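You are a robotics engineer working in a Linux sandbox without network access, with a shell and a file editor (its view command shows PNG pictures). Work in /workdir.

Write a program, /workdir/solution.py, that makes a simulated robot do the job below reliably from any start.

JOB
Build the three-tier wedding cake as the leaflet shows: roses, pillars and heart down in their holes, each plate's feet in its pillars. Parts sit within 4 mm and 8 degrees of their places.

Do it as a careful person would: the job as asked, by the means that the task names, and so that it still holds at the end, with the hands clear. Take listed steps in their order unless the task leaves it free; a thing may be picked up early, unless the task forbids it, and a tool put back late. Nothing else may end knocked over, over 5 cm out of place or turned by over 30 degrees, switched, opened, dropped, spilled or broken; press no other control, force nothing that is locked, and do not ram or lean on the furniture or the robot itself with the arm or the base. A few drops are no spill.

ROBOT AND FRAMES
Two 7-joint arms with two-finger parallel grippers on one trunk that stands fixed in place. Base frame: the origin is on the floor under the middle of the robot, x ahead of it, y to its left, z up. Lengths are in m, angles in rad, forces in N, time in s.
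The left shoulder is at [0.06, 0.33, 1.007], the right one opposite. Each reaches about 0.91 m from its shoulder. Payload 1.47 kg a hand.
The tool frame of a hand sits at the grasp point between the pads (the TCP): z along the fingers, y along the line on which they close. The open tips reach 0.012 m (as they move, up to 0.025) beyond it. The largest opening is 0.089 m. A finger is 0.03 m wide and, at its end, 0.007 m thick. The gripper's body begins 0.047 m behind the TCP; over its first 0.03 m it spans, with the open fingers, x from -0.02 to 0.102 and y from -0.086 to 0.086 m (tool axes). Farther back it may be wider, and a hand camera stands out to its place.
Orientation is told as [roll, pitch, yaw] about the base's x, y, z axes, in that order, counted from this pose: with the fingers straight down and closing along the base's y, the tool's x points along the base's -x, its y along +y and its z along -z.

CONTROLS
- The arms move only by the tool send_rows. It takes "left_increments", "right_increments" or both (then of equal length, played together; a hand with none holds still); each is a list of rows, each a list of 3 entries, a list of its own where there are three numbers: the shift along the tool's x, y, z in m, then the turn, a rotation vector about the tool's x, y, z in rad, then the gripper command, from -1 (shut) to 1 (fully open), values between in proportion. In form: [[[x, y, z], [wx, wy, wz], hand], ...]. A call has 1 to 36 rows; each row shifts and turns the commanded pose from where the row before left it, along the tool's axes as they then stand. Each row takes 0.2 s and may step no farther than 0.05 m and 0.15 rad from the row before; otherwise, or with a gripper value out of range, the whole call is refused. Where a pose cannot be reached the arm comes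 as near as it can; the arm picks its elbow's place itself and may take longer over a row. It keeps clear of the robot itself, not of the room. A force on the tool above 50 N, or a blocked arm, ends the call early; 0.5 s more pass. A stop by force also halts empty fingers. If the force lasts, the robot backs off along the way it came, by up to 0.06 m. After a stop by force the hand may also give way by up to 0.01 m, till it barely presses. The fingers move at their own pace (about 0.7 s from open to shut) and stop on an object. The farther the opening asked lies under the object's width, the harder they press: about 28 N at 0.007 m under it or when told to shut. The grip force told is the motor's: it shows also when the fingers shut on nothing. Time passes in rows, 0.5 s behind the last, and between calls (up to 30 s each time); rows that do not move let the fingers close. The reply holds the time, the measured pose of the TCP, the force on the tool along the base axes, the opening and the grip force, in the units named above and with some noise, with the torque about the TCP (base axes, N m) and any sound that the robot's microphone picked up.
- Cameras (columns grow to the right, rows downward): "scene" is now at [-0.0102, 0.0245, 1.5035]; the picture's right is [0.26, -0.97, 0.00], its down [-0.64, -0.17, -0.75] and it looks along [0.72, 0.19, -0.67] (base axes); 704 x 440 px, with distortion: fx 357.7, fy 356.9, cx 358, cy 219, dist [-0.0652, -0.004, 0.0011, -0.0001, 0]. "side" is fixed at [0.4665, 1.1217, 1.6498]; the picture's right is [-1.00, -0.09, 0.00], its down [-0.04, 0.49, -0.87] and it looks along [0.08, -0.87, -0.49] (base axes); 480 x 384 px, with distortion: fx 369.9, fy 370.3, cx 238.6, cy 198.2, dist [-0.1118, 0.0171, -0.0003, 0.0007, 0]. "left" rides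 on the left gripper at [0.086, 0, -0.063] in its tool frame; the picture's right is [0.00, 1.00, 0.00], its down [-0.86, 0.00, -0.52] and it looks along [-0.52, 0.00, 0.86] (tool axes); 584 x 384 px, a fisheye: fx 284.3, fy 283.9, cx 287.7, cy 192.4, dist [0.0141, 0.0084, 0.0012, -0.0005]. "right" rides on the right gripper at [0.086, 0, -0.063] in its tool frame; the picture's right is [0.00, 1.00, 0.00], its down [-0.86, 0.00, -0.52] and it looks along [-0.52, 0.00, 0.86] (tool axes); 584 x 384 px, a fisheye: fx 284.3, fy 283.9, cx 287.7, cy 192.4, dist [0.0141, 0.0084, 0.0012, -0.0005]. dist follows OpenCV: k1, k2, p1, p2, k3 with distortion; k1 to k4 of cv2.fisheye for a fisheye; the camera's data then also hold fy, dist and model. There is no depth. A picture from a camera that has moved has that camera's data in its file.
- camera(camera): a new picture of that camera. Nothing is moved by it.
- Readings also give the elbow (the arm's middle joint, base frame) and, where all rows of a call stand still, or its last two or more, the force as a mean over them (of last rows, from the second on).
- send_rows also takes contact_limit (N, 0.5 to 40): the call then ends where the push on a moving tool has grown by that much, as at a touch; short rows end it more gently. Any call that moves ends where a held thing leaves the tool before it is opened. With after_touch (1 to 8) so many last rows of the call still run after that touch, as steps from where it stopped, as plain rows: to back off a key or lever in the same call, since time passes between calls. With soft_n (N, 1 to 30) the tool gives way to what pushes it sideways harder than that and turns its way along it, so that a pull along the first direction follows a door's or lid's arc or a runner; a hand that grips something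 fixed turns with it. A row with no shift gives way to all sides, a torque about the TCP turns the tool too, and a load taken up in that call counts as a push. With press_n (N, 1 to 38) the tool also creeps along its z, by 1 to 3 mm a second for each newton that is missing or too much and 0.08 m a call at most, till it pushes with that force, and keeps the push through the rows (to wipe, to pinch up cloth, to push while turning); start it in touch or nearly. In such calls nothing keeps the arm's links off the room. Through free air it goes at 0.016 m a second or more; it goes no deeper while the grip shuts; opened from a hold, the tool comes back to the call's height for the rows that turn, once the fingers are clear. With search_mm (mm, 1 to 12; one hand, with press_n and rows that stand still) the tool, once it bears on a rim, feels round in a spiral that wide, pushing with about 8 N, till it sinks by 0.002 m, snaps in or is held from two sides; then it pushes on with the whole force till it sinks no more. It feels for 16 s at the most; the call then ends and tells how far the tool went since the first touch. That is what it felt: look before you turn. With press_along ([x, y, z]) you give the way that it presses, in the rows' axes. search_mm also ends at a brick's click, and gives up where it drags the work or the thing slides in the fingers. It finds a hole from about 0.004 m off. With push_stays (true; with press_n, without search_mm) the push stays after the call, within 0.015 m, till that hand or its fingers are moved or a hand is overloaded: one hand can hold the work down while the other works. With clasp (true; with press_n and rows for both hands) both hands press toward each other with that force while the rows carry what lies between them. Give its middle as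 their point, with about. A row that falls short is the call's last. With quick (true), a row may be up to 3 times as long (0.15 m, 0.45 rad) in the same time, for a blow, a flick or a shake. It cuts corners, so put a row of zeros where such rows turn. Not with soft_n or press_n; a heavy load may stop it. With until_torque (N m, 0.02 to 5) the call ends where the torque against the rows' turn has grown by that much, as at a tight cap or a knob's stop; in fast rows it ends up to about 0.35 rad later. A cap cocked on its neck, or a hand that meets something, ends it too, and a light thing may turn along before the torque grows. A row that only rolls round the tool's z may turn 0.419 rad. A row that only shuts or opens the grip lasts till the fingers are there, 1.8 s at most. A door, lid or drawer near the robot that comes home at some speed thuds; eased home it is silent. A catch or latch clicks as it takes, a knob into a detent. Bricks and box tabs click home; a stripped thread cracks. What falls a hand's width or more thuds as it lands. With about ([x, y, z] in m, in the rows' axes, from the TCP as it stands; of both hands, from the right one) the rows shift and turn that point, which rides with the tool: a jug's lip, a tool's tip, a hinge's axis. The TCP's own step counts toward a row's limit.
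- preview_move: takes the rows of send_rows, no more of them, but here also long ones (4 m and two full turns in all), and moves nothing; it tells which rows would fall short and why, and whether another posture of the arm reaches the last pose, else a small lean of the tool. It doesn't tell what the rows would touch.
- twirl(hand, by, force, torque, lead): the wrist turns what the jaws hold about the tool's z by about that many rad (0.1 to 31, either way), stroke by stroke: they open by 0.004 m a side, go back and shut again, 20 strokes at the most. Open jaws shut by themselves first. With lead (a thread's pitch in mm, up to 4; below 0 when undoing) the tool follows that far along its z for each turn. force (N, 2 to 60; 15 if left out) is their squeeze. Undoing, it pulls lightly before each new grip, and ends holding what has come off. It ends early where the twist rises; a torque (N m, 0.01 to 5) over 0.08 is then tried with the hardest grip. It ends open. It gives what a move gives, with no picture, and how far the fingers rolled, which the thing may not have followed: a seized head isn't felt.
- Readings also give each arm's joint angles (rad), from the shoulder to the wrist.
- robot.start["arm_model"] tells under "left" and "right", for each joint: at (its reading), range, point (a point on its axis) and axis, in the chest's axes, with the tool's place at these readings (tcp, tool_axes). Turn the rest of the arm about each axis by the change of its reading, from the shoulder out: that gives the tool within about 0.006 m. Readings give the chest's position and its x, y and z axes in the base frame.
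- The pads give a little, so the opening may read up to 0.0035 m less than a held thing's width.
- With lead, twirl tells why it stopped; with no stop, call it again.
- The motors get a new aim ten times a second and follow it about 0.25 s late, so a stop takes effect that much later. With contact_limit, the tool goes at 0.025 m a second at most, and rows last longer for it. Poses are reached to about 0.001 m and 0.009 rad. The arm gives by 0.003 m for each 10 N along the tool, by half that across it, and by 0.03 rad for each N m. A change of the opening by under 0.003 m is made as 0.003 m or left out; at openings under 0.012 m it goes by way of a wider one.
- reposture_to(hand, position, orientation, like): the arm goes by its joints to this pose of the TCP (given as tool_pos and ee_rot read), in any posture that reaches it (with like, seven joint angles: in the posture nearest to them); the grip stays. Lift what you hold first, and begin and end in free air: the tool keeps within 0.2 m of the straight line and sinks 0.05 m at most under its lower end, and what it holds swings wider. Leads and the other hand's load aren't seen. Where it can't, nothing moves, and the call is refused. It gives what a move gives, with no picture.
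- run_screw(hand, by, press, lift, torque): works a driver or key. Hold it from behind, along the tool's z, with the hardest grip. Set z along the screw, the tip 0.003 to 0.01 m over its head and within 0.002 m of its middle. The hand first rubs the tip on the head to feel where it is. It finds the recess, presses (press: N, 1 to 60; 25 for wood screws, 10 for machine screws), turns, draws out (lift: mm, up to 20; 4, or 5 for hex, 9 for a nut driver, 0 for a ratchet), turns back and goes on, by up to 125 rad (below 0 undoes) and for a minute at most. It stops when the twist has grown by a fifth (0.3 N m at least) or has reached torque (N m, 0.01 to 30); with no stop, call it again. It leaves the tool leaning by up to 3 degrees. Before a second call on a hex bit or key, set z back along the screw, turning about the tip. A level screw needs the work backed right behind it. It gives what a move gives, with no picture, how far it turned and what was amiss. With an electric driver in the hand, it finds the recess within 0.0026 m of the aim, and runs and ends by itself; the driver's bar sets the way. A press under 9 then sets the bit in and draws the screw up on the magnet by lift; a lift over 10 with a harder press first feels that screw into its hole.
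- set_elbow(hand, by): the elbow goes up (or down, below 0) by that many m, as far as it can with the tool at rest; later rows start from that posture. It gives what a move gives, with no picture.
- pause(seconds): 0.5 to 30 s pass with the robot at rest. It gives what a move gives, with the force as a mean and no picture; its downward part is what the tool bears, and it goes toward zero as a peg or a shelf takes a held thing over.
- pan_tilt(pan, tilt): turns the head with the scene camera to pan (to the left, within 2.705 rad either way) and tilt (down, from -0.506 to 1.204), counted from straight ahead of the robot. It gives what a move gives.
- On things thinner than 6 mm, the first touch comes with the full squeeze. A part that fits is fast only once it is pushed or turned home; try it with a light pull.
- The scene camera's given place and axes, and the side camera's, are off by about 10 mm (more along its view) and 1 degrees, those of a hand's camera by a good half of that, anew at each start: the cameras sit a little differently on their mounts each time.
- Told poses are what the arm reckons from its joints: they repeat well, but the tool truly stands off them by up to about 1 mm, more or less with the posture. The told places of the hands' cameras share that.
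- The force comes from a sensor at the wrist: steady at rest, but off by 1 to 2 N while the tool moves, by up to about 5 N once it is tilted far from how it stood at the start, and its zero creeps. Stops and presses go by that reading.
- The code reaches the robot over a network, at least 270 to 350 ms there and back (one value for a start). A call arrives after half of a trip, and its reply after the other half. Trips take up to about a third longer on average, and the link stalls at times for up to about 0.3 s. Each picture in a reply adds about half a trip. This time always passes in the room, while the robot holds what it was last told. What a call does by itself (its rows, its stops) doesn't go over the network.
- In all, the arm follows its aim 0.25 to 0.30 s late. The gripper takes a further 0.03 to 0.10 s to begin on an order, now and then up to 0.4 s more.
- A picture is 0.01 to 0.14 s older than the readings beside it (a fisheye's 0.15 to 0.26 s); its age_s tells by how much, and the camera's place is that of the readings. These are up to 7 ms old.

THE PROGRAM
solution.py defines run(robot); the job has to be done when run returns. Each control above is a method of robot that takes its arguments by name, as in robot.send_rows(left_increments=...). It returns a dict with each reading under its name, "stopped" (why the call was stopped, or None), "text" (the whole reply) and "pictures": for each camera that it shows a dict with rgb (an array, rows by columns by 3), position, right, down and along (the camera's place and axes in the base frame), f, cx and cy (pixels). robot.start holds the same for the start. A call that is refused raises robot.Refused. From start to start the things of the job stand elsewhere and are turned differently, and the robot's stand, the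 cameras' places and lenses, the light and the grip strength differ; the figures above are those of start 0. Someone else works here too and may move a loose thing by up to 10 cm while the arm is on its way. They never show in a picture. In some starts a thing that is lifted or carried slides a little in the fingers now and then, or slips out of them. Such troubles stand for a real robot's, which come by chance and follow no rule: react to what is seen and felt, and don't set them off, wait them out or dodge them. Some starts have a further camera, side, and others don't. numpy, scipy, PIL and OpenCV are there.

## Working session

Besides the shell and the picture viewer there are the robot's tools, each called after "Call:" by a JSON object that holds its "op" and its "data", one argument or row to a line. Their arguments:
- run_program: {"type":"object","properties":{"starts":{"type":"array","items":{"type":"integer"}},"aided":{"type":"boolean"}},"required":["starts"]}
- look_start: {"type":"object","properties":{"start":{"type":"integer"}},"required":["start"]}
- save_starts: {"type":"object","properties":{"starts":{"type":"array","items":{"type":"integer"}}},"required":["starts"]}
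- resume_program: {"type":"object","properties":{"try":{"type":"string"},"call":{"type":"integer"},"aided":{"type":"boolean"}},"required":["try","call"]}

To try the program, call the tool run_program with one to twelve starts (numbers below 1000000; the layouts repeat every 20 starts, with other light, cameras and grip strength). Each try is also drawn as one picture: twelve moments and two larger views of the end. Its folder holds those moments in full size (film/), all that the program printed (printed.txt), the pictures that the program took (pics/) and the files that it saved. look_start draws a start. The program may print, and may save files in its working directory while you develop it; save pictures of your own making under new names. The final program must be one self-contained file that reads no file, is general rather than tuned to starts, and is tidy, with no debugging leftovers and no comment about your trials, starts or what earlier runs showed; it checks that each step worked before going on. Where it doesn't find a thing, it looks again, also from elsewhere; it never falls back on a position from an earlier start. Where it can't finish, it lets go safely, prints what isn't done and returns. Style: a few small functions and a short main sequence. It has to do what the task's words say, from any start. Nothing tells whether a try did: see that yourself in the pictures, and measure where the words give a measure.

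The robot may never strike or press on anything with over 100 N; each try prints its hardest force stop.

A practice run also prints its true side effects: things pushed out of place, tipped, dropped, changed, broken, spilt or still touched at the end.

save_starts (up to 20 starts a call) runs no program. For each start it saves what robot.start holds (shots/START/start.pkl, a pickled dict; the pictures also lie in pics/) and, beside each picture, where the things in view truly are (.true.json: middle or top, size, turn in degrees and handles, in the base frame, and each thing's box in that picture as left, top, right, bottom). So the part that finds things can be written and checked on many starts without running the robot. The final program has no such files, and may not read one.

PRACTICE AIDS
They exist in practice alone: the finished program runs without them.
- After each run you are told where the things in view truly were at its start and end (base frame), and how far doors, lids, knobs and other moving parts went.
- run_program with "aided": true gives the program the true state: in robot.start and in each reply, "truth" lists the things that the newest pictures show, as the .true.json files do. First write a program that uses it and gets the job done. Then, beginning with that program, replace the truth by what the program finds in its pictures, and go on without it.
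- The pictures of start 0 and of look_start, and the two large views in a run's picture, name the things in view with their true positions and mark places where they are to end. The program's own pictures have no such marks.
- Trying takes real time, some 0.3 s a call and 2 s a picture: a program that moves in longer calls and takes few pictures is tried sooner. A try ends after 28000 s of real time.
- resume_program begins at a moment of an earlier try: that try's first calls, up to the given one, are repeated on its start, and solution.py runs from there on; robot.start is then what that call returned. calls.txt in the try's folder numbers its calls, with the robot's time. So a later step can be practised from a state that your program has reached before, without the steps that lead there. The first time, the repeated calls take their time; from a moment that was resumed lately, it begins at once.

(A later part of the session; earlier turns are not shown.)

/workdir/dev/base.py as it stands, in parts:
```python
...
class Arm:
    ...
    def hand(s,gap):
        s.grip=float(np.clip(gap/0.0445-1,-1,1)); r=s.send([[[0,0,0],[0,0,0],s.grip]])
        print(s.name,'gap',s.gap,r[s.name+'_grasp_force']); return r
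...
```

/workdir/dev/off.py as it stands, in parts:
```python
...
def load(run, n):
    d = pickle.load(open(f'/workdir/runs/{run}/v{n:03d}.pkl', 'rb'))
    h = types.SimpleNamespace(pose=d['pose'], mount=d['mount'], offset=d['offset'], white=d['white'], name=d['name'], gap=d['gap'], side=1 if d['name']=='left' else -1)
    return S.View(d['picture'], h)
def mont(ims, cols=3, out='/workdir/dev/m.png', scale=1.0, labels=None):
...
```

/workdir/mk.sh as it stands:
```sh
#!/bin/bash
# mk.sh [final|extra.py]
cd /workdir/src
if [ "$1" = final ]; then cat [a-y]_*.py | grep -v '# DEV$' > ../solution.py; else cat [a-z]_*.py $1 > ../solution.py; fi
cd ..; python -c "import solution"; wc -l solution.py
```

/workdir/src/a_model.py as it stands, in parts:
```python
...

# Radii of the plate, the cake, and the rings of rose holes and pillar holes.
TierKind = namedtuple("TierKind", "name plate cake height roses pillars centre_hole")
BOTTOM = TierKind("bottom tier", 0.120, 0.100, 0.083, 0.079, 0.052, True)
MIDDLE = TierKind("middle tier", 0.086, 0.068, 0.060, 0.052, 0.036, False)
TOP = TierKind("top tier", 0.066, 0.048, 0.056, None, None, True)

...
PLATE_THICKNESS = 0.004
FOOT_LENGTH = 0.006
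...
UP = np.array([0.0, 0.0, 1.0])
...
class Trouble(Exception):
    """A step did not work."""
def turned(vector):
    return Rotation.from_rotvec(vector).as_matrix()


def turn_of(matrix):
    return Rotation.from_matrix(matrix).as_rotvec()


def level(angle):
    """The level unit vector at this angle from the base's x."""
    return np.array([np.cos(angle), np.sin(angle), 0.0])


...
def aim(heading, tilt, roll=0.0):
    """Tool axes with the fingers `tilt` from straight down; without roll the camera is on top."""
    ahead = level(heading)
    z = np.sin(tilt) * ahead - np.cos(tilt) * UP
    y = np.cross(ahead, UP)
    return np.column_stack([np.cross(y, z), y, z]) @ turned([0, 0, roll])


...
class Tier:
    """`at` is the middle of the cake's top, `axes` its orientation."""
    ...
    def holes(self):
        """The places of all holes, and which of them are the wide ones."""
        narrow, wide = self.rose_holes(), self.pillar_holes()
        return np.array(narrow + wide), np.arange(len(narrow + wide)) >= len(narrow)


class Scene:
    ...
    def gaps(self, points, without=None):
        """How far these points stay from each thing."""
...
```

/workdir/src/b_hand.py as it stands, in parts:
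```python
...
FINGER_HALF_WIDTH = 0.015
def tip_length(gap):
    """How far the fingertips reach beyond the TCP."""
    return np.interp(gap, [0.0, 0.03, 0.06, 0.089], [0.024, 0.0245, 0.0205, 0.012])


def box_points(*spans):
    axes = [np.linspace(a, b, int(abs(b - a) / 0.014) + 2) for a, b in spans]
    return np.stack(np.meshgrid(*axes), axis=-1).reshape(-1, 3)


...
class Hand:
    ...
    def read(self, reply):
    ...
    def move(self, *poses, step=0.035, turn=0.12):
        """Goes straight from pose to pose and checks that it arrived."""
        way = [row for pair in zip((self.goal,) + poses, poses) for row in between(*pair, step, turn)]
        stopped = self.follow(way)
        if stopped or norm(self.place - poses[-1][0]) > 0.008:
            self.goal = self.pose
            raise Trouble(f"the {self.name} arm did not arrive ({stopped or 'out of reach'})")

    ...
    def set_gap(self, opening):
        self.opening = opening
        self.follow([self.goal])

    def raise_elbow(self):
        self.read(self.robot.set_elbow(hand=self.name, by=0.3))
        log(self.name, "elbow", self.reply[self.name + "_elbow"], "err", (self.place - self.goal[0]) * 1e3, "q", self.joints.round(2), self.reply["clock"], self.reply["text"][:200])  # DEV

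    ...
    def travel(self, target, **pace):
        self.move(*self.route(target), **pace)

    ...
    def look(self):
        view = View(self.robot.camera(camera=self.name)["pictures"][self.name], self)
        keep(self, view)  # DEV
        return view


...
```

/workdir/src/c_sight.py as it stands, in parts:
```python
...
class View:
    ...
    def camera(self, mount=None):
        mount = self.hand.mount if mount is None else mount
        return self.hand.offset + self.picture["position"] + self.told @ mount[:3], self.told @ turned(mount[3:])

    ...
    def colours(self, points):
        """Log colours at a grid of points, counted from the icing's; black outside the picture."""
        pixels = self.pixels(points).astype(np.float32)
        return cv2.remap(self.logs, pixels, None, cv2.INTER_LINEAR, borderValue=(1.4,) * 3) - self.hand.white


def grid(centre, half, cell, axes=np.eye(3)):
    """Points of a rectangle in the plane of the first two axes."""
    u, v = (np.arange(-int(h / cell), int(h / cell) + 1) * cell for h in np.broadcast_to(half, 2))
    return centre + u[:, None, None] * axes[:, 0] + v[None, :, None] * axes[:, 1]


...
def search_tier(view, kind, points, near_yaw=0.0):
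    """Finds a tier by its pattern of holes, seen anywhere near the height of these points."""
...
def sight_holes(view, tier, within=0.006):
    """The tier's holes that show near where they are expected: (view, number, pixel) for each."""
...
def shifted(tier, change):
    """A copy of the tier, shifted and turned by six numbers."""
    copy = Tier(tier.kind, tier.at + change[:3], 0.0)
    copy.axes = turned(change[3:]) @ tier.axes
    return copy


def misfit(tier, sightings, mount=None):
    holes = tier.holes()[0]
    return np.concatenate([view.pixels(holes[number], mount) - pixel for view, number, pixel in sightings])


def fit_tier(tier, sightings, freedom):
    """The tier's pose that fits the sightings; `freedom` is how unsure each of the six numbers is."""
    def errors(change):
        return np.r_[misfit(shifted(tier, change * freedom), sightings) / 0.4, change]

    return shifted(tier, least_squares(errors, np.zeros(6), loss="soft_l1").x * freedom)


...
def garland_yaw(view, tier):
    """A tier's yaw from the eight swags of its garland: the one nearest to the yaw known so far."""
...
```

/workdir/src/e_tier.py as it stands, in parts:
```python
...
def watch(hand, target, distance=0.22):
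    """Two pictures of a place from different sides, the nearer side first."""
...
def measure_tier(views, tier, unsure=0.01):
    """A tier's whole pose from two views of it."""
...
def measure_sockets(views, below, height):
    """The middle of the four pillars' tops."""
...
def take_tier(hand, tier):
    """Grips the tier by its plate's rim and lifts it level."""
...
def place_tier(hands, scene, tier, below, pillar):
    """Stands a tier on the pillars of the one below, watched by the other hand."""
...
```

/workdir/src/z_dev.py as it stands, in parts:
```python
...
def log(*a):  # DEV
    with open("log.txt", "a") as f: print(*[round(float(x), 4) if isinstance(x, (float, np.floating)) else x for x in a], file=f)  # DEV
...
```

```bash
cd /workdir; cat src/d_work.py src/e_tier.py src/z_dev.py; cat dev/off.py
```

```text
# ---------------------------------------------------------------- survey

def overview(hand):
    """Three pictures of the hand's half of the table."""
    views = []
    for x, y, heading in ((0.60, 0.42, 0), (0.58, 0.29, 0), (0.57, 0.15, -10)):
        hand.reposture(np.array([x, y * hand.side, USUAL_WORK_HEIGHT + 0.15]),
                       aim(radians(heading) * hand.side, radians(57)))
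        views.append(hand.look())
    return views


def calibrate(hand, views):
    """Learns how the hand's camera is mounted from the bottom tier's holes and the fingertips."""
    scene = hand.scene
    points = table_grid(USUAL_WORK_HEIGHT, 0.001)
    found = (search_tier(view, BOTTOM, points) for view in views[::-1])
    tier = scene.tiers.get(BOTTOM) or next(filter(None, found), None)
    if tier is None:
        raise Trouble("the bottom tier was not found")
    scene.tiers[BOTTOM], scene.mat = tier, tier.at[2] - BOTTOM.height
    heading = hand.heading_to(tier.at)
    poses = [facing(tier.at, aim(heading, radians(tilt), radians(roll) * hand.side), distance, up, aside * hand.side)
             for tilt, roll, distance, up, aside in ((55, 0, 0.27, 8, 28), (60, 35, 0.23, 8, 0), (60, -35, 0.23, 8, 0),
                                                     (75, 0, 0.26, 0, 0), (55, 0, 0.27, 8, -28))]
    poses.append(facing(tier.at - 0.035 * tier.axes[:, 0], aim(tier.yaw, radians(60)), 0.19, up=-8))
    hand.reposture(*poses[0])
    for pose in poses:
        hand.move(pose)
        views = views + [hand.look()]
    hand.white = np.median(views[-1].colours(grid(tier.at + 0.03 * tier.axes[:, 0], 0.03, 0.002)), axis=(0, 1))
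    seen = [(view, search_tier(view, BOTTOM, grid(tier.at, 0.14, 0.001), tier.yaw)) for view in views]
    sightings = [s for view, rough in seen if rough for s in sight_holes(view, rough)]
    if len(sightings) < 25:
        raise Trouble(f"the {hand.name} camera could not be calibrated")
    tier = fit_mount(hand, tier, sightings)
    sightings = [s for view in views for s in sight_holes(view, tier, 0.003)]
    fingertips = sight_fingertips(views[-1])
    log("tips px", fingertips[0] - views[-1].pixels(fingertips[1]), tier.at)  # DEV
    return fit_mount(hand, tier, sightings, (views[-1], *fingertips))


def survey(hands, scene):
    """Calibrates both cameras and finds every part."""
    for hand in hands:
        hand.set_gap(0.0)
        hand.reposture(np.array([0.6, 0.42 * hand.side, USUAL_WORK_HEIGHT + 0.15]), aim(0.0, radians(57)))
    views = []
    for hand in hands:
        own = overview(hand)
        bottom = calibrate(hand, own)
        if views:
            hand.offset = scene.tiers[BOTTOM].at - bottom.at
            hand.goal = hand.goal[0] + hand.offset, hand.goal[1]
        else:
            scene.tiers[BOTTOM], scene.mat = bottom, bottom.at[2] - BOTTOM.height
        log(hand.name, "bottom", bottom.at, np.degrees(bottom.yaw), "offset", hand.offset * 1e3)  # DEV
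        views += own
        hand.move(hand.raised(0.04), (hand.rest_pose()[0] + 0.02 * UP, hand.rest_pose()[1]))
    find_parts(views, scene)


def find_parts(views, scene):
    bottom, riser_top = scene.tiers[BOTTOM], scene.mat + RISER_HEIGHT
    points = table_grid(riser_top + MIDDLE.height, 0.001)
    middle = next(filter(None, (search_tier(view, MIDDLE, points, bottom.yaw) for view in views)), None)
    top = search_top_tier(views, riser_top + TOP.height, [bottom, middle]) if middle else None
    if top is None:
        raise Trouble("the upper tiers were not found")
    scene.tiers[MIDDLE] = Tier(MIDDLE, np.r_[middle.at[:2], riser_top + MIDDLE.height], middle.yaw)
    scene.tiers[TOP] = Tier(TOP, top, bottom.yaw)
    scene.stands += [(*tier.at[:2], 0.035, riser_top) for tier in (middle, scene.tiers[TOP])]
    log("tiers", middle.at, middle.yaw, top)  # DEV
    seat = scene.mat + HOLDER_HEIGHT
    for kind in (RED, PINK, YELLOW, HEART, LONG, SHORT):
        taken = [(t.at, t.kind.cake) for t in scene.tiers.values()] + [(p.at, p.kind.radius) for p in scene.pegs]
        scene.pegs += search_pegs(views, kind, seat, kind.count, taken)
    scene.stands += [(*peg.at[:2], 0.038, seat) for peg in scene.pegs]


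# ---------------------------------------------------------------- pegs

PEG_AHEAD = 0.011  # a peg is held this far ahead of the TCP, at the fingers' lowest corner
Grip = namedtuple("Grip", "hand pick put")


def peg_pose(kind, seat, axes):
    return seat + kind.grip * UP - PEG_AHEAD * level(bearing(axes[:, 2])), axes


def peg_gap(kind):
    return 2 * kind.radius + 0.011


def best_axes(hand, peg, seat, tilt, headings):
    """Cost and tool axes of the roomiest reachable way to hold a peg at a seat, or None."""
    options = []
    for heading in headings:
        axes = aim(heading, tilt)
        gaps = hand.gaps(peg_pose(peg.kind, seat, axes), peg_gap(peg.kind), peg)
        if gaps.min() > 0.001:
            options.append((np.clip(0.008 - gaps, 0, None).max(initial=0, where=gaps > 0.0032) * 100
                            + abs(heading - hand.heading_to(seat)), axes))
    options.sort(key=lambda option: option[0])
    return next((o for o in options[:4] if hand.arm.posture(*peg_pose(peg.kind, seat, o[1])) is not None), None)


def plan_grip(hands, peg, hole, yaw):
    """Chooses the hand and the tool's axes for taking a peg and for putting it in."""
    def headings(hand, seat, facing_yaw):
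        return [facing_yaw] if peg.kind is HEART else hand.heading_to(seat) + radians(np.arange(-42, 43, 6))

    for hand in sorted(hands, key=lambda h: norm(peg.at - h.arm.shoulder)):
        for tilt in radians((75, 68, 82) if peg.kind is HEART else (57, 52, 62, 47)):
            pick = best_axes(hand, peg, peg.at, tilt, headings(hand, peg.at, peg.yaw))
            put = pick and best_axes(hand, peg, hole, tilt, headings(hand, hole, yaw))
            if put:
                log("plan", hand.name, np.degrees([tilt, bearing(pick[1][:, 2]), bearing(put[1][:, 2])]), pick[0], put[0])  # DEV
                return Grip(hand, pick[1], put[1])
    raise Trouble(f"no hand can bring the {peg.kind.name} to its hole")


def above(hand, kind, seat, axes):
    """The pose with the camera straight over a peg and the fingers clear of it."""
    camera = axes @ (CAMERA_AT + [-0.86 * hand.mount[1] - 0.52 * hand.mount[2], hand.mount[0], 0])
    return seat + (kind.height + 0.038) * UP - camera * [1, 1, 0], axes


def take_peg(hand, peg, axes):
    """Looks at the peg from above, grips it and draws it out. Returns its seat in the tool frame."""
    kind = peg.kind
    hand.opening = peg_gap(kind)
    hand.travel(above(hand, kind, peg.at, axes), step=0.045)
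    found = centre_peg(hand.look(), kind, peg.at)
    if found is None:
        raise Trouble(f"the {kind.name} is not where it was")
    peg.at, peg.yaw = found
    axes = axes if kind is not HEART else turned((peg.yaw - bearing(axes[:, 2])) * UP) @ axes
    place, _ = peg_pose(kind, peg.at, axes)
    hand.move((np.r_[place[:2], hand.goal[0][2] - 0.005], axes), (place, axes), step=0.012)
    hand.set_gap(0.0)
    seat = hand.axes.T @ (peg.at - hand.place) * [1, 0, 1]
    if abs(hand.gap - 2 * kind.radius) > 0.006:
        raise Trouble(f"the {kind.name} was not gripped")
    hand.look()  # DEV
    hand.load = peg
    hand.load_points = seat + box_points((-0.008, 0.008), (-0.008, 0.008), (-kind.pin, 0.0)) @ axes
    hand.move(hand.raised(kind.pin + 0.012), step=0.01)
    return seat


def refresh_tier(hand, tier):
    """Corrects the tier's place by the holes that show, and with it the pegs that stand on it."""
    sightings = sight_holes(hand.look(), tier)
    if sightings:
        fitted = fit_tier(tier, sightings, np.array([0.005, 0.005, 0.0005, 1e-4, 1e-4, 0.01]))
        log("refresh", len(sightings), (fitted.at - tier.at) * 1e3, np.degrees(fitted.yaw), misfit(fitted, sightings).round(1))  # DEV
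        return fitted
    log("refresh: no holes")  # DEV
    return tier


def probe_offsets(heading):
    """Places to try around a hole, nearest first."""
    yield np.zeros(3)
    for radius, angles in ((0.002, (0, 180, 60, 240, 120, 300)), (0.004, (0, 180, 30, 210, 330, 150, 60, 240, 300, 120, 90, 270))):
        for angle in angles:
            yield radius * level(heading + radians(angle))


def insert_peg(hand, kind, seated):
    """Lowers the held peg until it is home, feeling around where it meets the rim."""
    place, axes = seated
    for offset in probe_offsets(bearing(axes[:, 2])):
        over = place + offset + (kind.pin + 0.004) * UP, axes
        hand.move((np.r_[hand.goal[0][:2], max(over[0][2], hand.goal[0][2] - 0.001)], axes),
                  (np.r_[over[0][:2], max(over[0][2], hand.goal[0][2] - 0.001)], axes), over, step=0.02)
        hand.follow(between(over, (place + offset - 0.001 * UP, axes), 0.002, 1), contact_limit=2.5)
        short = hand.place[2] - place[2]
        log("probe", kind.name, offset * 1e3, "short", short * 1e3)  # DEV
        if abs(hand.gap - 2 * kind.radius) > 0.006:
            raise Trouble(f"the {kind.name} slipped out of the fingers")
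        if short < kind.pin / 2:
            return
    raise Trouble(f"the {kind.name} did not go into its hole")


def place_peg(hands, peg, tier, number):
    """Moves a peg into the tier's hole of this number and checks that it stands there."""
    kind, hole = peg.kind, tier.holes()[0][number]
    log("=== peg", kind.name, peg.at, "->", hole)  # DEV
    hand, pick, axes = plan_grip(hands, peg, hole, tier.yaw)
    for other in hands:
        if other is not hand:
            other.rest()
    seat = take_peg(hand, peg, pick)
    start = hole - axes @ seat - 0.075 * level(bearing(axes[:, 2]))
    rise = next(h for h in np.arange(kind.pin + 0.012, 0.3, 0.005)
                if min(hand.gaps((place + h * UP, axes), hand.gap).min() for place in
                       np.linspace(start, hole - axes @ seat, 6)) > 0.01)
    hand.travel((start + rise * UP, axes), step=0.025)
    hole = refresh_tier(hand, tier).holes()[0][number]
    insert_peg(hand, kind, (hole - axes @ seat, axes))
    hand.set_gap(peg_gap(kind))
    hand.load, hand.load_points = None, np.zeros((0, 3))
    peg.at = hole
    clear = above(hand, kind, hole, axes)
    hand.move((np.r_[hand.goal[0][:2], clear[0][2]], axes), clear, step=0.012)
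    found = centre_peg(hand.look(), kind, hole)
    if found is None or norm(found[0] - hole) > 0.005:
        raise Trouble(f"the {kind.name} does not stand in its hole")
    peg.placed = True


def fill_holes(hands, scene, tier, kinds):
    """Puts pegs into the holes given as {number: kind}, the holes farthest from the hand first."""
    def spare(kind):
        return min((p for p in scene.pegs if p.kind is kind and not p.placed),
                   key=lambda p: norm(p.at - tier.at), default=None)

    holes, first = tier.holes()[0], spare(next(iter(kinds.values())))
    shoulder = min((hand.arm.shoulder for hand in hands), key=lambda s: norm(s - first.at))
    for number in sorted(kinds, key=lambda n: -norm(holes[n] - shoulder)):
        peg = spare(kinds[number])
        if peg is None:
            raise Trouble(f"a {kinds[number].name} is missing")
        place_peg(hands, peg, tier, number)


# ---------------------------------------------------------------- tiers

BITE = 0.026  # the length of the fingers' inner edge that lies over the plate
SLANT = radians(42)  # between that edge and the plate's radius where it crosses the rim


def rim_pose(hand, rim, axes, gap, under=0.0):
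    """The pose with the lower finger's inner edge `under` a point of the plate's rim."""
    return rim - axes @ [-FINGER_HALF_WIDTH, hand.side * (under - gap / 2), tip_length(gap) - BITE], axes


def rim_approach(hand, tier, heading):
    """Poses and openings that bring the fingers over and under the plate's rim.

    The hand has to come in steeply to clear the table. It raises the rim on the lower finger,
    levels with the plate and swings in until the fingers cover the rim's whole width.
    """
    roll, inward = -hand.side * np.pi / 2, level(heading - hand.side * SLANT)
    rim = tier.at - tier.kind.height * UP - tier.kind.plate * inward
    span, lift = 1.4 * tier.kind.plate, 0.025
    tipped = turned(np.cross(UP, inward) * np.arcsin(lift / span))
    lifted = rim + span * (inward - tipped @ inward)
    outside = heading + hand.side * radians(13)
    steep = aim(outside, radians(57), roll)
    return [(rim_pose(hand, rim - 0.04 * steep[:, 2], steep, 0.025, 0.002), 0.025),
            (rim_pose(hand, rim, steep, 0.025, 0.002), 0.025),
            (rim_pose(hand, lifted, tipped @ aim(outside, radians(84), roll), 0.025), 0.025),
            (rim_pose(hand, lifted, tipped @ aim(outside, radians(84), roll), 0.013), 0.013),
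            (rim_pose(hand, lifted, tipped @ aim(heading, radians(85), roll), 0.013), 0.013)]


def plan_rim_grip(hand, tier):
    """The roomiest reachable heading for taking a tier by its rim."""
    options = []
    for heading in -hand.side * radians((30, 36, 24, 42, 48)):
        steps = rim_approach(hand, tier, heading)
        if all(hand.arm.posture(*pose) is not None for pose, _ in steps):
            options.append((min(hand.gaps(pose, gap, tier)[1:].min() for pose, gap in steps), heading))
            log("rim plan", options[-1], [round(hand.gaps(pose, gap, tier)[0], 4) for pose, gap in steps])  # DEV
    if not options:
        raise Trouble(f"the {tier.kind.name} is out of reach")
    return max(options, key=lambda option: min(option[0], 0.008))[1]


def watch(hand, target, distance=0.22):
    """Two pictures of a place from different sides, the nearer side first."""
    heading = hand.heading_to(target)
    poses = [facing(target, aim(heading + radians(side), radians(tilt)), distance, up=5)
             for side, tilt in ((-17, 66), (17, 66))]
    views = []
    for pose in sorted(poses, key=lambda pose: norm(pose[0] - hand.place)):
        hand.opening = 0.0
        hand.travel(pose)
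        views.append(hand.look())
    return views


def measure_tier(views, tier, unsure=0.01):
    """A tier's whole pose from two views of it."""
    tipping = 0.1 if tier.kind.pillars else 1e-4
    for within in (0.014, 0.004):
        sightings = [s for view in views for s in sight_holes(view, tier, within)]
        if len({id(view) for view, _, _ in sightings}) < len(views):
            raise Trouble(f"the {tier.kind.name} is not where it should be")
        tier = fit_tier(tier, sightings, np.array([unsure] * 3 + [tipping, tipping, tipping]))
    if not tier.kind.pillars:
        tier.axes = turned((np.mean([garland_yaw(view, tier) for view in views]) - tier.yaw) * UP) @ tier.axes
    log("measured", tier.kind.name, tier.at, np.degrees(turn_of(tier.axes)), len(sightings), abs(misfit(tier, sightings)).max())  # DEV
    return tier


def measure_sockets(views, below, height):
    """The middle of the four pillars' tops."""
    shifts, scores = grid(np.zeros(3), 0.016, 0.0003), []
    heights = height + np.arange(-0.003, 0.0031, 0.001)
    for rise in heights:
        scores.append(sum(socket_score(view, hole + rise * UP + shifts)
                          for view in views for hole in below.pillar_holes()) * (norm(shifts, axis=-1) < 0.006))
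    value, place = peak(np.array(scores), shifts + heights[:, None, None, None] * UP)
    log("sockets", value / 8, (place - height * UP) * 1e3)  # DEV
    return below.at + place


def take_tier(hand, tier):
    """Grips the tier by its plate's rim and lifts it level."""
    heading = plan_rim_grip(hand, tier)
    steps = rim_approach(hand, tier, heading)
    hand.opening = steps[0][1]
    hand.travel((steps[0][0][0] + 0.08 * UP, steps[0][0][1]))
    hand.move(steps[0][0], step=0.02)
    for pose, gap in steps[1:]:
        hand.opening = gap
        hand.move(pose, step=0.004, turn=0.04)
        hand.look()  # DEV
    hand.set_gap(0.0)
    axes = aim(heading, np.pi / 2, -hand.side * np.pi / 2)
    rim = tier.at - tier.kind.height * UP - tier.kind.plate * level(heading - hand.side * SLANT)
    place, _ = rim_pose(hand, rim, axes, PLATE_THICKNESS)
    hand.load = tier
    radius, height = tier.kind.plate, tier.kind.height
    outline = box_points((-radius, radius), (-radius, radius), (-height - FOOT_LENGTH, -height))
    hand.load_points = (tier.at - place + outline[norm(outline[:, :2], axis=1) < radius + 0.005]) @ axes
    hand.move((place + 0.05 * UP, axes), step=0.004, turn=0.04)
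    hand.look()  # DEV
    if not 0.002 < hand.gap < 0.0055:
        raise Trouble(f"the {tier.kind.name} is not held firmly")
    return axes.T @ (tier.at - place), axes.T @ tier.axes


def place_tier(hands, scene, tier, below, pillar):
    """Stands a tier on the pillars of the one below, watched by the other hand."""
    log("=== tier", tier.kind.name)  # DEV
    hand, helper = sorted(hands, key=lambda h: norm(tier.at - h.arm.shoulder))
    helper.rest()
    seen = measure_tier(watch(hand, tier.at), tier)
    tier.at, tier.axes = seen.at, turned(seen.yaw * UP)
    held_at, held_axes = take_tier(hand, tier)
    top = below.at + (pillar.height + tier.kind.height) * UP
    goal = measure_sockets(watch(helper, top + 0.01 * UP), below, pillar.height) + tier.kind.height * UP
    wanted = turned(below.yaw * UP)

    def pose_for(place):
        axes = wanted @ held_axes.T
        return place - axes @ held_at, axes

    hand.travel(pose_for(goal + 0.022 * UP), step=0.015, turn=0.05)
    for rise in (0.012, 0.009):
        guess = Tier(tier.kind, hand.goal[0] + hand.goal[1] @ held_at, 0.0)
        guess.axes = hand.goal[1] @ held_axes
        seen = measure_tier(watch(helper, top + 0.01 * UP), guess)
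        held_at, held_axes = hand.goal[1].T @ (seen.at - hand.goal[0]), hand.goal[1].T @ seen.axes
        hand.move(pose_for(goal + rise * UP), step=0.004, turn=0.02)
    hand.follow(between(hand.goal, pose_for(goal - 0.003 * UP), 0.001, 1), contact_limit=5)
    log("tier down", (hand.place - pose_for(goal)[0]) * 1e3)  # DEV
    hand.look()  # DEV
    hand.set_gap(0.014)
    hand.load, hand.load_points = None, np.zeros((0, 3))
    outward = (hand.place - goal) * [1, 1, 0]
    hand.move((hand.goal[0] + 0.05 * outward / norm(outward), hand.goal[1]), step=0.008)
    seen = measure_tier(watch(helper, top + 0.01 * UP), Tier(tier.kind, goal, below.yaw))
    log("tier error", (seen.at - goal) * 1e3)  # DEV
    tier.at, tier.axes = np.r_[seen.at[:2], top[2]], turned(seen.yaw * UP)
    if norm(seen.at - goal) > 0.003:
        raise Trouble(f"the {tier.kind.name} does not sit in its pillars")


# ---------------------------------------------------------------- the job

def build(hands, scene):
    survey(hands, scene)
    bottom, middle, top = (scene.tiers[kind] for kind in (BOTTOM, MIDDLE, TOP))
    fill_holes(hands, scene, bottom, {0: RED, 1: PINK, 2: PINK, 3: PINK, 4: PINK})
    fill_holes(hands, scene, bottom, dict.fromkeys(range(5, 9), LONG))
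    place_tier(hands, scene, middle, bottom, LONG)
    fill_holes(hands, scene, middle, dict.fromkeys(range(4), YELLOW))
    fill_holes(hands, scene, middle, dict.fromkeys(range(4, 8), SHORT))
    place_tier(hands, scene, top, middle, SHORT)
    fill_holes(hands, scene, top, {0: HEART})


def run(robot):
    scene = Scene()
    hands = [Hand(robot, name, scene) for name in ("left", "right")]
    try:
        build(hands, scene)
        print("The cake is built.")
    except (Trouble, robot.Refused) as trouble:
        print("The cake is not finished:", trouble)
        log("TROUBLE", trouble)  # DEV
        for hand in hands: hand.look()  # DEV
        robot.camera(camera="scene")  # DEV
        return  # DEV
    for hand in hands:
        hand.rest()


import pickle  # DEV
np.set_printoptions(precision=4, suppress=True, linewidth=220)  # DEV
KEPT = [0]  # DEV
def log(*a):  # DEV
    with open("log.txt", "a") as f: print(*[round(float(x), 4) if isinstance(x, (float, np.floating)) else x for x in a], file=f)  # DEV
def keep(hand, view):  # DEV
    KEPT[0] += 1; log("   picture", KEPT[0], hand.name)  # DEV
    pickle.dump(dict(picture=view.picture, name=hand.name, pose=hand.pose, gap=hand.gap, mount=hand.mount, offset=hand.offset, white=hand.white), open("v%03d.pkl" % KEPT[0], "wb"))  # DEV
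import sys, pickle, glob, types, numpy as np, cv2
sys.path.insert(0, '/workdir')
import solution as S
S.log = lambda *a: print(*[round(float(x), 4) if isinstance(x, (float, np.floating)) else x for x in a])
def load(run, n):
    d = pickle.load(open(f'/workdir/runs/{run}/v{n:03d}.pkl', 'rb'))
    h = types.SimpleNamespace(pose=d['pose'], mount=d['mount'], offset=d['offset'], white=d['white'], name=d['name'], gap=d['gap'], side=1 if d['name']=='left' else -1)
    return S.View(d['picture'], h)
def mont(ims, cols=3, out='/workdir/dev/m.png', scale=1.0, labels=None):
    ims = [np.ascontiguousarray(i if i.ndim == 3 else np.dstack([i]*3)).astype(np.uint8) for i in ims]
    if scale != 1: ims = [cv2.resize(i, None, fx=scale, fy=scale, interpolation=cv2.INTER_AREA if scale < 1 else cv2.INTER_CUBIC) for i in ims]
    H, W = max(i.shape[0] for i in ims), max(i.shape[1] for i in ims)
    rows = -(-len(ims) // cols)
    M = np.zeros((rows * H, cols * W, 3), np.uint8)
    for k, i in enumerate(ims):
        i = i.copy()
        if labels is not None: cv2.putText(i, str(labels[k]), (4, 16), cv2.FONT_HERSHEY_SIMPLEX, 0.55, (0, 0, 255), 2)
        M[k // cols * H:k // cols * H + i.shape[0], k % cols * W:k % cols * W + i.shape[1]] = i
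    cv2.imwrite(out, M[..., ::-1])
if __name__ == '__main__':
    run = sys.argv[1]; ns = []
    for a in sys.argv[2].split(','):
        ns += list(range(int(a.split('-')[0]), int(a.split('-')[-1]) + 1))
    cols = int(sys.argv[3]) if len(sys.argv) > 3 else 3
    scale = float(sys.argv[4]) if len(sys.argv) > 4 else 1.0
    mont([load(run, n).picture['rgb'] for n in ns], cols, scale=scale, labels=ns)
```

```bash
cd /workdir; cat src/x3.py
```

```text
import os, re
from scipy.optimize import brentq
def truth(hand, label):
    reply = hand.robot.camera(camera=hand.name)
    keep(hand, View(reply["pictures"][hand.name], hand))
    t = [t for t in reply["truth"] if t["name"].startswith("middle")]
    if not t:
        t = [t for t in hand.robot.camera(camera="scene")["truth"] if t["name"].startswith("middle")]
    t = t[0]
    c = np.array(t["centre"]); q = hand.axes.T @ (c - hand.place)
    log("TRUTH", label, c, t["yaw"], t["tilt"], "in tool", q, "gap", hand.gap, "rC", round(1e3 * np.hypot(q[0] + 0.015, q[2] - 0.024), 1), "grip", hand.reply["left_grasp_force"], hand.force)
    return c, t

def rim_pose2(hand, rim, axes, gap, bite, under=0.0):
    return rim - axes @ [-FINGER_HALF_WIDTH, hand.side * (under - gap / 2), tip_length(gap) - bite], axes

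def attempt(hand, home, d, rho, alpha, over=0.002, ride=0.0, swing=0, heading=32):
    c, t = truth(hand, "before")
    if t["tilt"] > 2: raise Trouble("tilted")
    base = np.r_[c[:2], 0.763]
    heading, roll = -radians(heading), -np.pi / 2
    steep = aim(heading, radians(90 - alpha), roll - radians(rho))
    side = level(heading - np.pi / 2)
    gap = (0.0065 - d * steep[2, 2] + 0.0146 * np.sin(radians(rho))) / steep[2, 1]
    def rim_at(slant): return base - 0.085 * level(heading - slant)
    def room(slant): return norm((rim_at(slant) + steep @ [0, gap, d] - base)[:2]) - 0.0704
    slant = brentq(room, 0.5, 1.3)
    inward, rim = level(heading - slant), rim_at(slant)
    hand.opening = gap
    out = rim_pose2(hand, rim - 0.025 * side, steep, gap, d, 0.0008)
    low = (out[0] + gripper_points(gap) @ steep.T)[:, 2].min()
    log("ATTEMPT", dict(d=d, rho=rho, alpha=alpha, over=over, ride=ride, swing=swing), "gap", gap, "slant", np.degrees(slant), "mat clearance", (low - 0.738) * 1e3)
    hand.move((out[0] + 0.1 * UP, out[1]))
    hand.raise_elbow()
    hand.move(out, step=0.015)
    rim = rim + over * side
    hand.move(rim_pose2(hand, rim, steep, gap, d, 0.0008), step=0.003)
    truth(hand, "in")
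    span = 0.122
    def lifted(lift, pitch, gap, swing=0, rho=0, d=d, back=0):
        tipped = turned(np.cross(UP, inward) * np.arcsin(lift / span))
        at = rim + span * (inward - tipped @ inward) + back * level(heading)
        return rim_pose2(hand, at, tipped @ aim(heading - radians(swing), radians(90 - pitch), roll - radians(rho)), gap, d)
    if ride:
        hand.move(lifted(ride, alpha - 1.35e3 * ride, gap, rho=rho), step=0.002, turn=0.03)
        truth(hand, "ride")
    hand.set_gap(0.0)
    truth(hand, "shut")
    hand.move(lifted(0.026, 0, PLATE_THICKNESS), step=0.004, turn=0.04)
    truth(hand, "tipped")
    if swing:
        hand.opening = 0.012
        hand.move(lifted(0.024, 3, 0.012, 0, 4, d - 0.004, 0.004), step=0.002, turn=0.03)
        hand.move(*[lifted(0.024, 3, 0.012, s, 4, d - 0.004, 0.004) for s in np.linspace(0, swing, 4)[1:]], step=0.003, turn=0.04)
        truth(hand, "swung")
        hand.set_gap(0.0)
    flat = aim(heading - radians(swing), np.pi / 2, roll)
    place, _ = rim_pose2(hand, rim, flat, PLATE_THICKNESS, d)
    hand.move((place + 0.05 * UP, flat), step=0.004, turn=0.04)
    c, t = truth(hand, "LIFTED")
    shift = (home - c) * [1, 1, 0] - 0.003 * inward
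    hand.move((place + 0.05 * UP + shift, flat), step=0.004)
    rim = rim + shift
    hand.move(lifted(0.026, 0, PLATE_THICKNESS, swing), step=0.004, turn=0.04)
    hand.opening = gap
    hand.move(lifted(0.024, 3, gap, swing), lifted(0.0, 33, gap, swing), step=0.004, turn=0.05)
    hand.move((hand.goal[0] - 0.03 * inward, hand.goal[1]), step=0.006)
    hand.move(hand.raised(0.1))

LIST = [dict(d=0.031, rho=0, alpha=34), dict(d=0.028, rho=6, alpha=33), dict(d=0.025, rho=12, alpha=33), dict(d=0.021, rho=18, alpha=33),
        dict(d=0.028, rho=6, alpha=33, over=0.007, ride=0.008), dict(d=0.031, rho=0, alpha=34, swing=12)]

def run(robot):
    scene = Scene(); scene.mat = 0.738
    hand = Hand(robot, "left", scene)
    hand.set_gap(0.0)
    hand.reposture(np.array([0.6, 0.42, 0.97]), aim(0.0, radians(57)))
    home, _ = truth(hand, "home")
    n = int(re.search(r"start(\d+)", os.getcwd()).group(1))
    try:
        for v in LIST[::-1] if n in (3, 9) else LIST:
            attempt(hand, home, **v)
    except Trouble as e:
        log("TROUBLE", e)
```

View /workdir/start0/pics/000_scene.png

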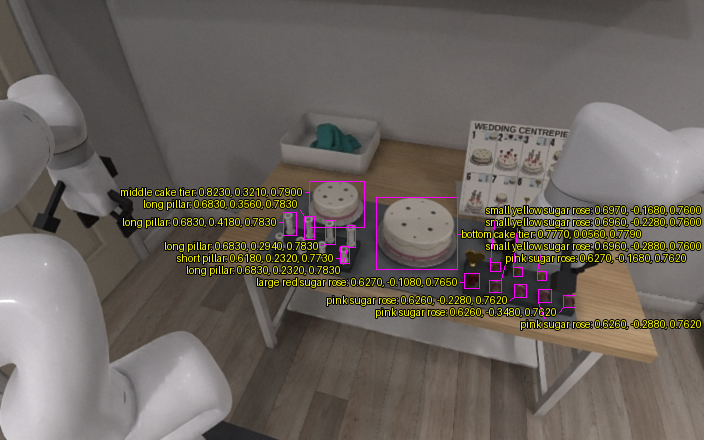

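```bash
cd /workdir; ls runs; ls dev; grep -h -A14 "swing': 12" runs/016_start0/log.txt | cut -c1-260 | head -40; ls runs/012_start0 | head -20; cat runs/012_start0/calls.txt | tail -60 | cut -c1-150
```

```text
002_start1
003_start18
004_start18
005_start18
006_start18
007_start18
008_start18
008_start4
009_start18
009_start4
010_start0
010_start11
010_start13
010_start2
010_start3
010_start6
010_start7
010_start9
011_start0
011_start2
011_start3
012_start0
012_start2
012_start3
013_start0
013_start2
013_start3
013_start6
013_start7
013_start9
014_start0
014_start2
014_start3
014_start6
014_start7
014_start9
015_start0
015_start9
016_start0
016_start3
016_start9
base.py
cam.py
fix18l.npy
fix18r.npy
m.png
m2.png
mont.py
off.py
show.py
t1.py
t10.py
t11.py
t12.py
t13.py
t14.py
t15.py
t2.py
t3.py
t4.py
t5.py
t6.py
t7.py
t8.py
t9.py
u1.py
u2.py
ATTEMPT {'d': 0.031, 'rho': 0, 'alpha': 34, 'over': 0.002, 'ride': 0.0, 'swing': 12} gap 0.0288 slant 55.5833 mat clearance 1.1432
left rows 2 at [0.8526 0.4298 0.872 ] err [ 0.9653 -0.1589  1.3921] q [-0.24  0.95  0.    1.17  1.3   0.66 -0.17] F [-0.1  1.7  0.6] gap 0.0282 t 157.6 
left elbow [0.322, 0.393, 1.1331] err [ 1.1653 -0.4589  0.7921] q [-0.24  0.96  0.    1.17  1.3   0.66 -0.18] 158.8 clock: 158.8
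left_tool_pos: [0.8528, 0.4295, 0.8714]
left_ee_rot: [0.983, 0.002, -2.126]
left_force: [-0.5, 1.4, 0.3]
left_moment: [-0.07, -0.01, -0.17]
left_finger_gap: 0.0282
left_grasp_force: 0.0
l
left rows 7 at [0.853  0.4293 0.7717] err [ 1.3653 -0.6589  1.0921] q [-0.27  1.16  0.07  1.07  1.37  0.6  -0.33] F [-0.3  1.3  0.2] gap 0.0282 t 161.2 
left rows 9 at [0.839  0.406  0.7718] err [ 1.6731 -1.0616  1.1921] q [-0.26  1.08  0.11  1.2   1.44  0.55 -0.42] F [-0.2  1.7 -0.4] gap 0.0282 t 164.7 
   picture 29 left
TRUTH in [0.823 0.316 0.79 ] -73.0 0 in tool [-0.0849  0.0341  0.018 ] gap 0.0282 rC 70.1 grip 0.0 [-0.2  1.7 -0.4]
left rows 1 at [0.8413 0.4061 0.778 ] err [ 3.9731 -0.9616  7.3921] q [-0.27  1.08  0.12  1.2   1.45  0.55 -0.42] F [2.2 1.5 4.1] gap 0.008 t 166.7 
calls.txt
film
film.png
log.txt
pics
printed.txt
solution.py
v001.pkl
v002.pkl
v003.pkl
v004.pkl
v005.pkl
v006.pkl
v007.pkl
v008.pkl
v009.pkl
v010.pkl
v011.pkl
v012.pkl
v013.pkl
138 253.1 s camera
139 256.4 s send_rows
140 256.7 s camera
141 259.2 s send_rows
142 260.5 s send_rows
143 260.8 s camera
144 262.8 s send_rows
145 266.5 s send_rows
146 266.8 s camera
147 269.3 s send_rows
148 273.2 s send_rows
149 274.5 s send_rows
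150 276.9 s send_rows
151 277.2 s camera
152 280.5 s send_rows
153 280.9 s camera
154 283.1 s send_rows
155 284.4 s send_rows
156 284.8 s camera
157 286.7 s send_rows
158 291.1 s send_rows
159 291.5 s camera
160 294.0 s send_rows
161 298.4 s send_rows
162 299.7 s send_rows
163 302.0 s send_rows
164 302.4 s camera
165 306.1 s send_rows
166 306.5 s camera
167 309.5 s send_rows
168 310.8 s send_rows
169 311.4 s camera
170 313.2 s send_rows
171 316.7 s send_rows
172 317.1 s camera
173 319.6 s send_rows
174 323.5 s send_rows
175 324.8 s send_rows
176 327.2 s send_rows
177 327.6 s camera
178 330.9 s send_rows
179 331.2 s camera
180 334.0 s send_rows
181 334.4 s camera
182 339.6 s send_rows
183 342.1 s send_rows
184 345.0 s send_rows
185 345.4 s camera
186 348.4 s send_rows
187 348.8 s camera
188 350.2 s send_rows
189 350.6 s camera
190 352.9 s send_rows
191 353.3 s camera
192 354.8 s send_rows
193 357.2 s send_rows
194 357.6 s camera
195 358.0 s camera
196 358.6 s camera
197 359.1 s camera
```

```bash
cd /workdir; python - <<'E'
import re
p='src/e_tier.py'; s=open(p).read()
a=s.index('BITE = 0.026'); b=s.index('def watch(')
s=s[:a]+'''class Rim:
    """The place on a standing tier's plate where a hand takes it, and the hand's poses there.

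    The riser is so low that the hand has to come in steeply, with the fingers passing beside the cake.
    """

    BITE = 0.031  # how far the lower finger's inner edge reaches past the rim
    STEEP, GAP = radians(34), 0.0288

    def __init__(self, hand, tier):
        self.side, self.heading = hand.side, -hand.side * radians(32)
        plate, cake = tier.kind.plate, tier.kind.cake + 0.0024
        reach = self.BITE * np.cos(self.STEEP) + self.GAP * np.sin(self.STEEP)
        slant = np.arccos((plate ** 2 + reach ** 2 - cake ** 2) / (2 * plate * reach))
        self.inward = level(self.heading - self.side * slant)
        self.beside = level(self.heading - self.side * np.pi / 2)
        self.at = tier.at - tier.kind.height * UP - plate * self.inward + 0.002 * self.beside
        self.span = plate + tier.kind.riser - 0.003

    def pose(self, gap, pitch=0.0, lift=0.0, swing=0.0, roll=0.0, shift=np.zeros(3)):
        """The lower finger under the rim, which is lifted so far while the plate rests on the riser's far edge."""
        tipped = turned(np.cross(UP, self.inward) * np.arcsin(lift / self.span))
        rim = self.at + self.span * (self.inward - tipped @ self.inward) + shift
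        axes = tipped @ aim(self.heading - self.side * swing, np.pi / 2 - pitch, -self.side * (np.pi / 2 + roll))
        return rim - axes @ [-FINGER_HALF_WIDTH, -self.side * gap / 2, tip_length(gap) - self.BITE], axes


'''+s[b:]
a=s.index('def take_tier('); b=s.index('def place_tier(')
s=s[:a]+'''def take_tier(hand, tier):
    """Pinches the plate's rim, tips the tier, takes a deeper bite and lifts it level."""
    rim, slowly = Rim(hand, tier), dict(step=0.004, turn=0.04)
    outside = rim.pose(rim.GAP, rim.STEEP, shift=-0.027 * rim.beside - 0.001 * UP)
    hand.opening = rim.GAP
    hand.travel((outside[0] + 0.1 * UP, outside[1]))
    hand.raise_elbow()
    log("rim gaps", hand.gaps(outside, rim.GAP, tier).round(3).min(), hand.gaps(outside, rim.GAP, tier)[1:].min())  # DEV
    hand.move(outside, step=0.015)
    hand.move(rim.pose(rim.GAP, rim.STEEP, shift=-0.001 * UP), step=0.003)
    hand.look()  # DEV
    hand.set_gap(0.0)
    hand.move(rim.pose(PLATE_THICKNESS, lift=0.026), **slowly)
    hand.look()  # DEV
    hand.opening = 0.012
    hand.move(*[rim.pose(0.012, radians(3), 0.024, swing, radians(4)) for swing in radians((0, 4, 8, 12))],
              step=0.003, turn=0.03)
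    hand.set_gap(0.0)
    place, axes = rim.pose(PLATE_THICKNESS, swing=radians(12))
    hand.load = tier
    radius, height = tier.kind.plate, tier.kind.height
    outline = box_points((-radius, radius), (-radius, radius), (-height - FOOT_LENGTH, -height))
    hand.load_points = (tier.at - place + outline[norm(outline[:, :2], axis=1) < radius + 0.005]) @ axes
    hand.move((place + 0.05 * UP, axes), **slowly)
    hand.look()  # DEV
    if not 0.002 < hand.gap < 0.0055:
        raise Trouble(f"the {tier.kind.name} is not held firmly")
    return axes.T @ (tier.at - place), axes.T @ tier.axes


'''+s[b:]
a=s.index('def measure_tier('); b=s.index('def measure_sockets(')
s=s[:a]+'''def measure_tier(views, tier, loose=False):
    """A tier's pose from two views of it. Only a loose one may lean or stand at another height."""
    rough = search_tier(views[0], tier.kind, grid(tier.at, 0.11, 0.001), tier.yaw) if tier.kind.pillars else None
    if rough:
        tier = shifted(tier, np.r_[(rough.at - tier.at)[:2], 0, 0, 0, rough.yaw - tier.yaw])
    lean, turn = (0.1 if loose else 1e-4, 0.1) if tier.kind.pillars else (1e-4, 1e-4)
    for within in (0.007 if rough else 0.02, 0.004):
        sightings = [s for view in views for s in sight_holes(view, tier, within)]
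        if len({id(view) for view, _, _ in sightings}) < len(views):
            raise Trouble(f"the {tier.kind.name} is not where it should be")
        tier = fit_tier(tier, sightings, np.array([0.01, 0.01, 0.01 if loose else 0.0003, lean, lean, turn]))
    if not tier.kind.pillars:
        tier.axes = turned((np.mean([garland_yaw(view, tier) for view in views]) - tier.yaw) * UP) @ tier.axes
    log("measured", tier.kind.name, tier.at, np.degrees(turn_of(tier.axes)), len(sightings), abs(misfit(tier, sightings)).max())  # DEV
    return tier


'''+s[b:]
s=s.replace("seen = measure_tier(watch(helper, top + 0.01 * UP), guess)","seen = measure_tier(watch(helper, top + 0.01 * UP), guess, loose=True)")
s=s.replace("Tier(tier.kind, goal, below.yaw))","Tier(tier.kind, goal, below.yaw), loose=True)")
open(p,'w').write(s)
p='src/a_model.py'; s=open(p).read()
s=s.replace('''# Radii of the plate, the cake, and the rings of rose holes and pillar holes.
TierKind = namedtuple("TierKind", "name plate cake height roses pillars centre_hole")
BOTTOM = TierKind("bottom tier", 0.120, 0.100, 0.083, 0.079, 0.052, True)
MIDDLE = TierKind("middle tier", 0.086, 0.068, 0.060, 0.052, 0.036, False)
TOP = TierKind("top tier", 0.066, 0.048, 0.056, None, None, True)''','''# Radii of the plate, the cake, the rings of rose holes and pillar holes, and the riser it waits on.
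TierKind = namedtuple("TierKind", "name height plate cake roses pillars riser centre_hole")
BOTTOM = TierKind("bottom tier", 0.083, 0.120, 0.100, 0.079, 0.052, None, True)
MIDDLE = TierKind("middle tier", 0.060, 0.085, 0.068, 0.052, 0.036, 0.040, False)
TOP = TierKind("top tier", 0.056, 0.065, 0.048, None, None, 0.026, True)''')
open(p,'w').write(s)
E
./mk.sh; python - <<'E'
import sys; sys.path.insert(0,'/workdir/dev')
from off import *
ims=[]
import re
for run in ['012_start0','012_start2','012_start3']:
    L=open(f'/workdir/runs/{run}/log.txt').read().splitlines()
    n=None
    for l in L:
        m=re.match(r'\s+picture (\d+)',l)
        if m: n=int(m.group(1))
        if l.startswith('socket '):
            v=load(run,n)
            o,ax=v.camera()
            z=0.887 if o[2]>0.99 else 0.827
            print(run,n,l,o[2])
            pts=S.grid(np.r_[o[:2],z],0.022,0.0002)
            ims.append(np.clip(np.exp(v.colours(pts))*150,0,255))
mont(ims,8,scale=0.6)
E
```

```text
1003 solution.py
012_start0 39 socket 0.2756 [-0.6  0.2 -0. ] 0.9656085321019252
012_start0 42 socket 0.2022 [-0.2 -0.2  0. ] 1.0265408901038557
012_start0 43 socket 0.2816 [-0.6 -1.2 -0. ] 0.9655427231997243
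012_start0 46 socket 0.2585 [-0.2 -0.2 -0. ] 1.026821599947405
012_start0 47 socket 0.3243 [-0.6 -0.6 -0. ] 0.96743575594425
012_start0 50 socket 0.2608 [ 0.6  0.6 -0. ] 1.0266471274872808
012_start0 51 socket 0.2976 [-0.4 -0.8 -0. ] 0.9661239215609533
012_start0 54 socket 0.2958 [ 0.  -0.6  0. ] 1.0260474908532085
012_start2 39 socket 0.2112 [ 0.  -0.4  0. ] 0.9794161310750684
012_start2 42 socket 0.141 [ 6.  -2.2 -0. ] 1.0390262642152577
012_start3 39 socket 0.3446 [ 0.8 -1.   0. ] 0.9758081234687707
012_start3 42 socket 0.2044 [ 0.  -0.8 -0. ] 1.0354977688585938
012_start3 43 socket 0.3715 [ 1.  -0.6  0. ] 0.9753884190302831
012_start3 46 socket 0.2715 [ 0.2 -1.  -0. ] 1.0358091028169596
012_start3 47 socket 0.343 [ 0.2 -0.2  0. ] 0.9759140573886788
012_start3 50 socket 0.2321 [-1.  -0.8 -0. ] 1.0371121521560203
012_start3 51 socket 0.2972 [0.4 0.  0. ] 0.9759222768567222
012_start3 54 socket 0.2183 [ 0.4 -0.2  0. ] 1.035511178846735
```

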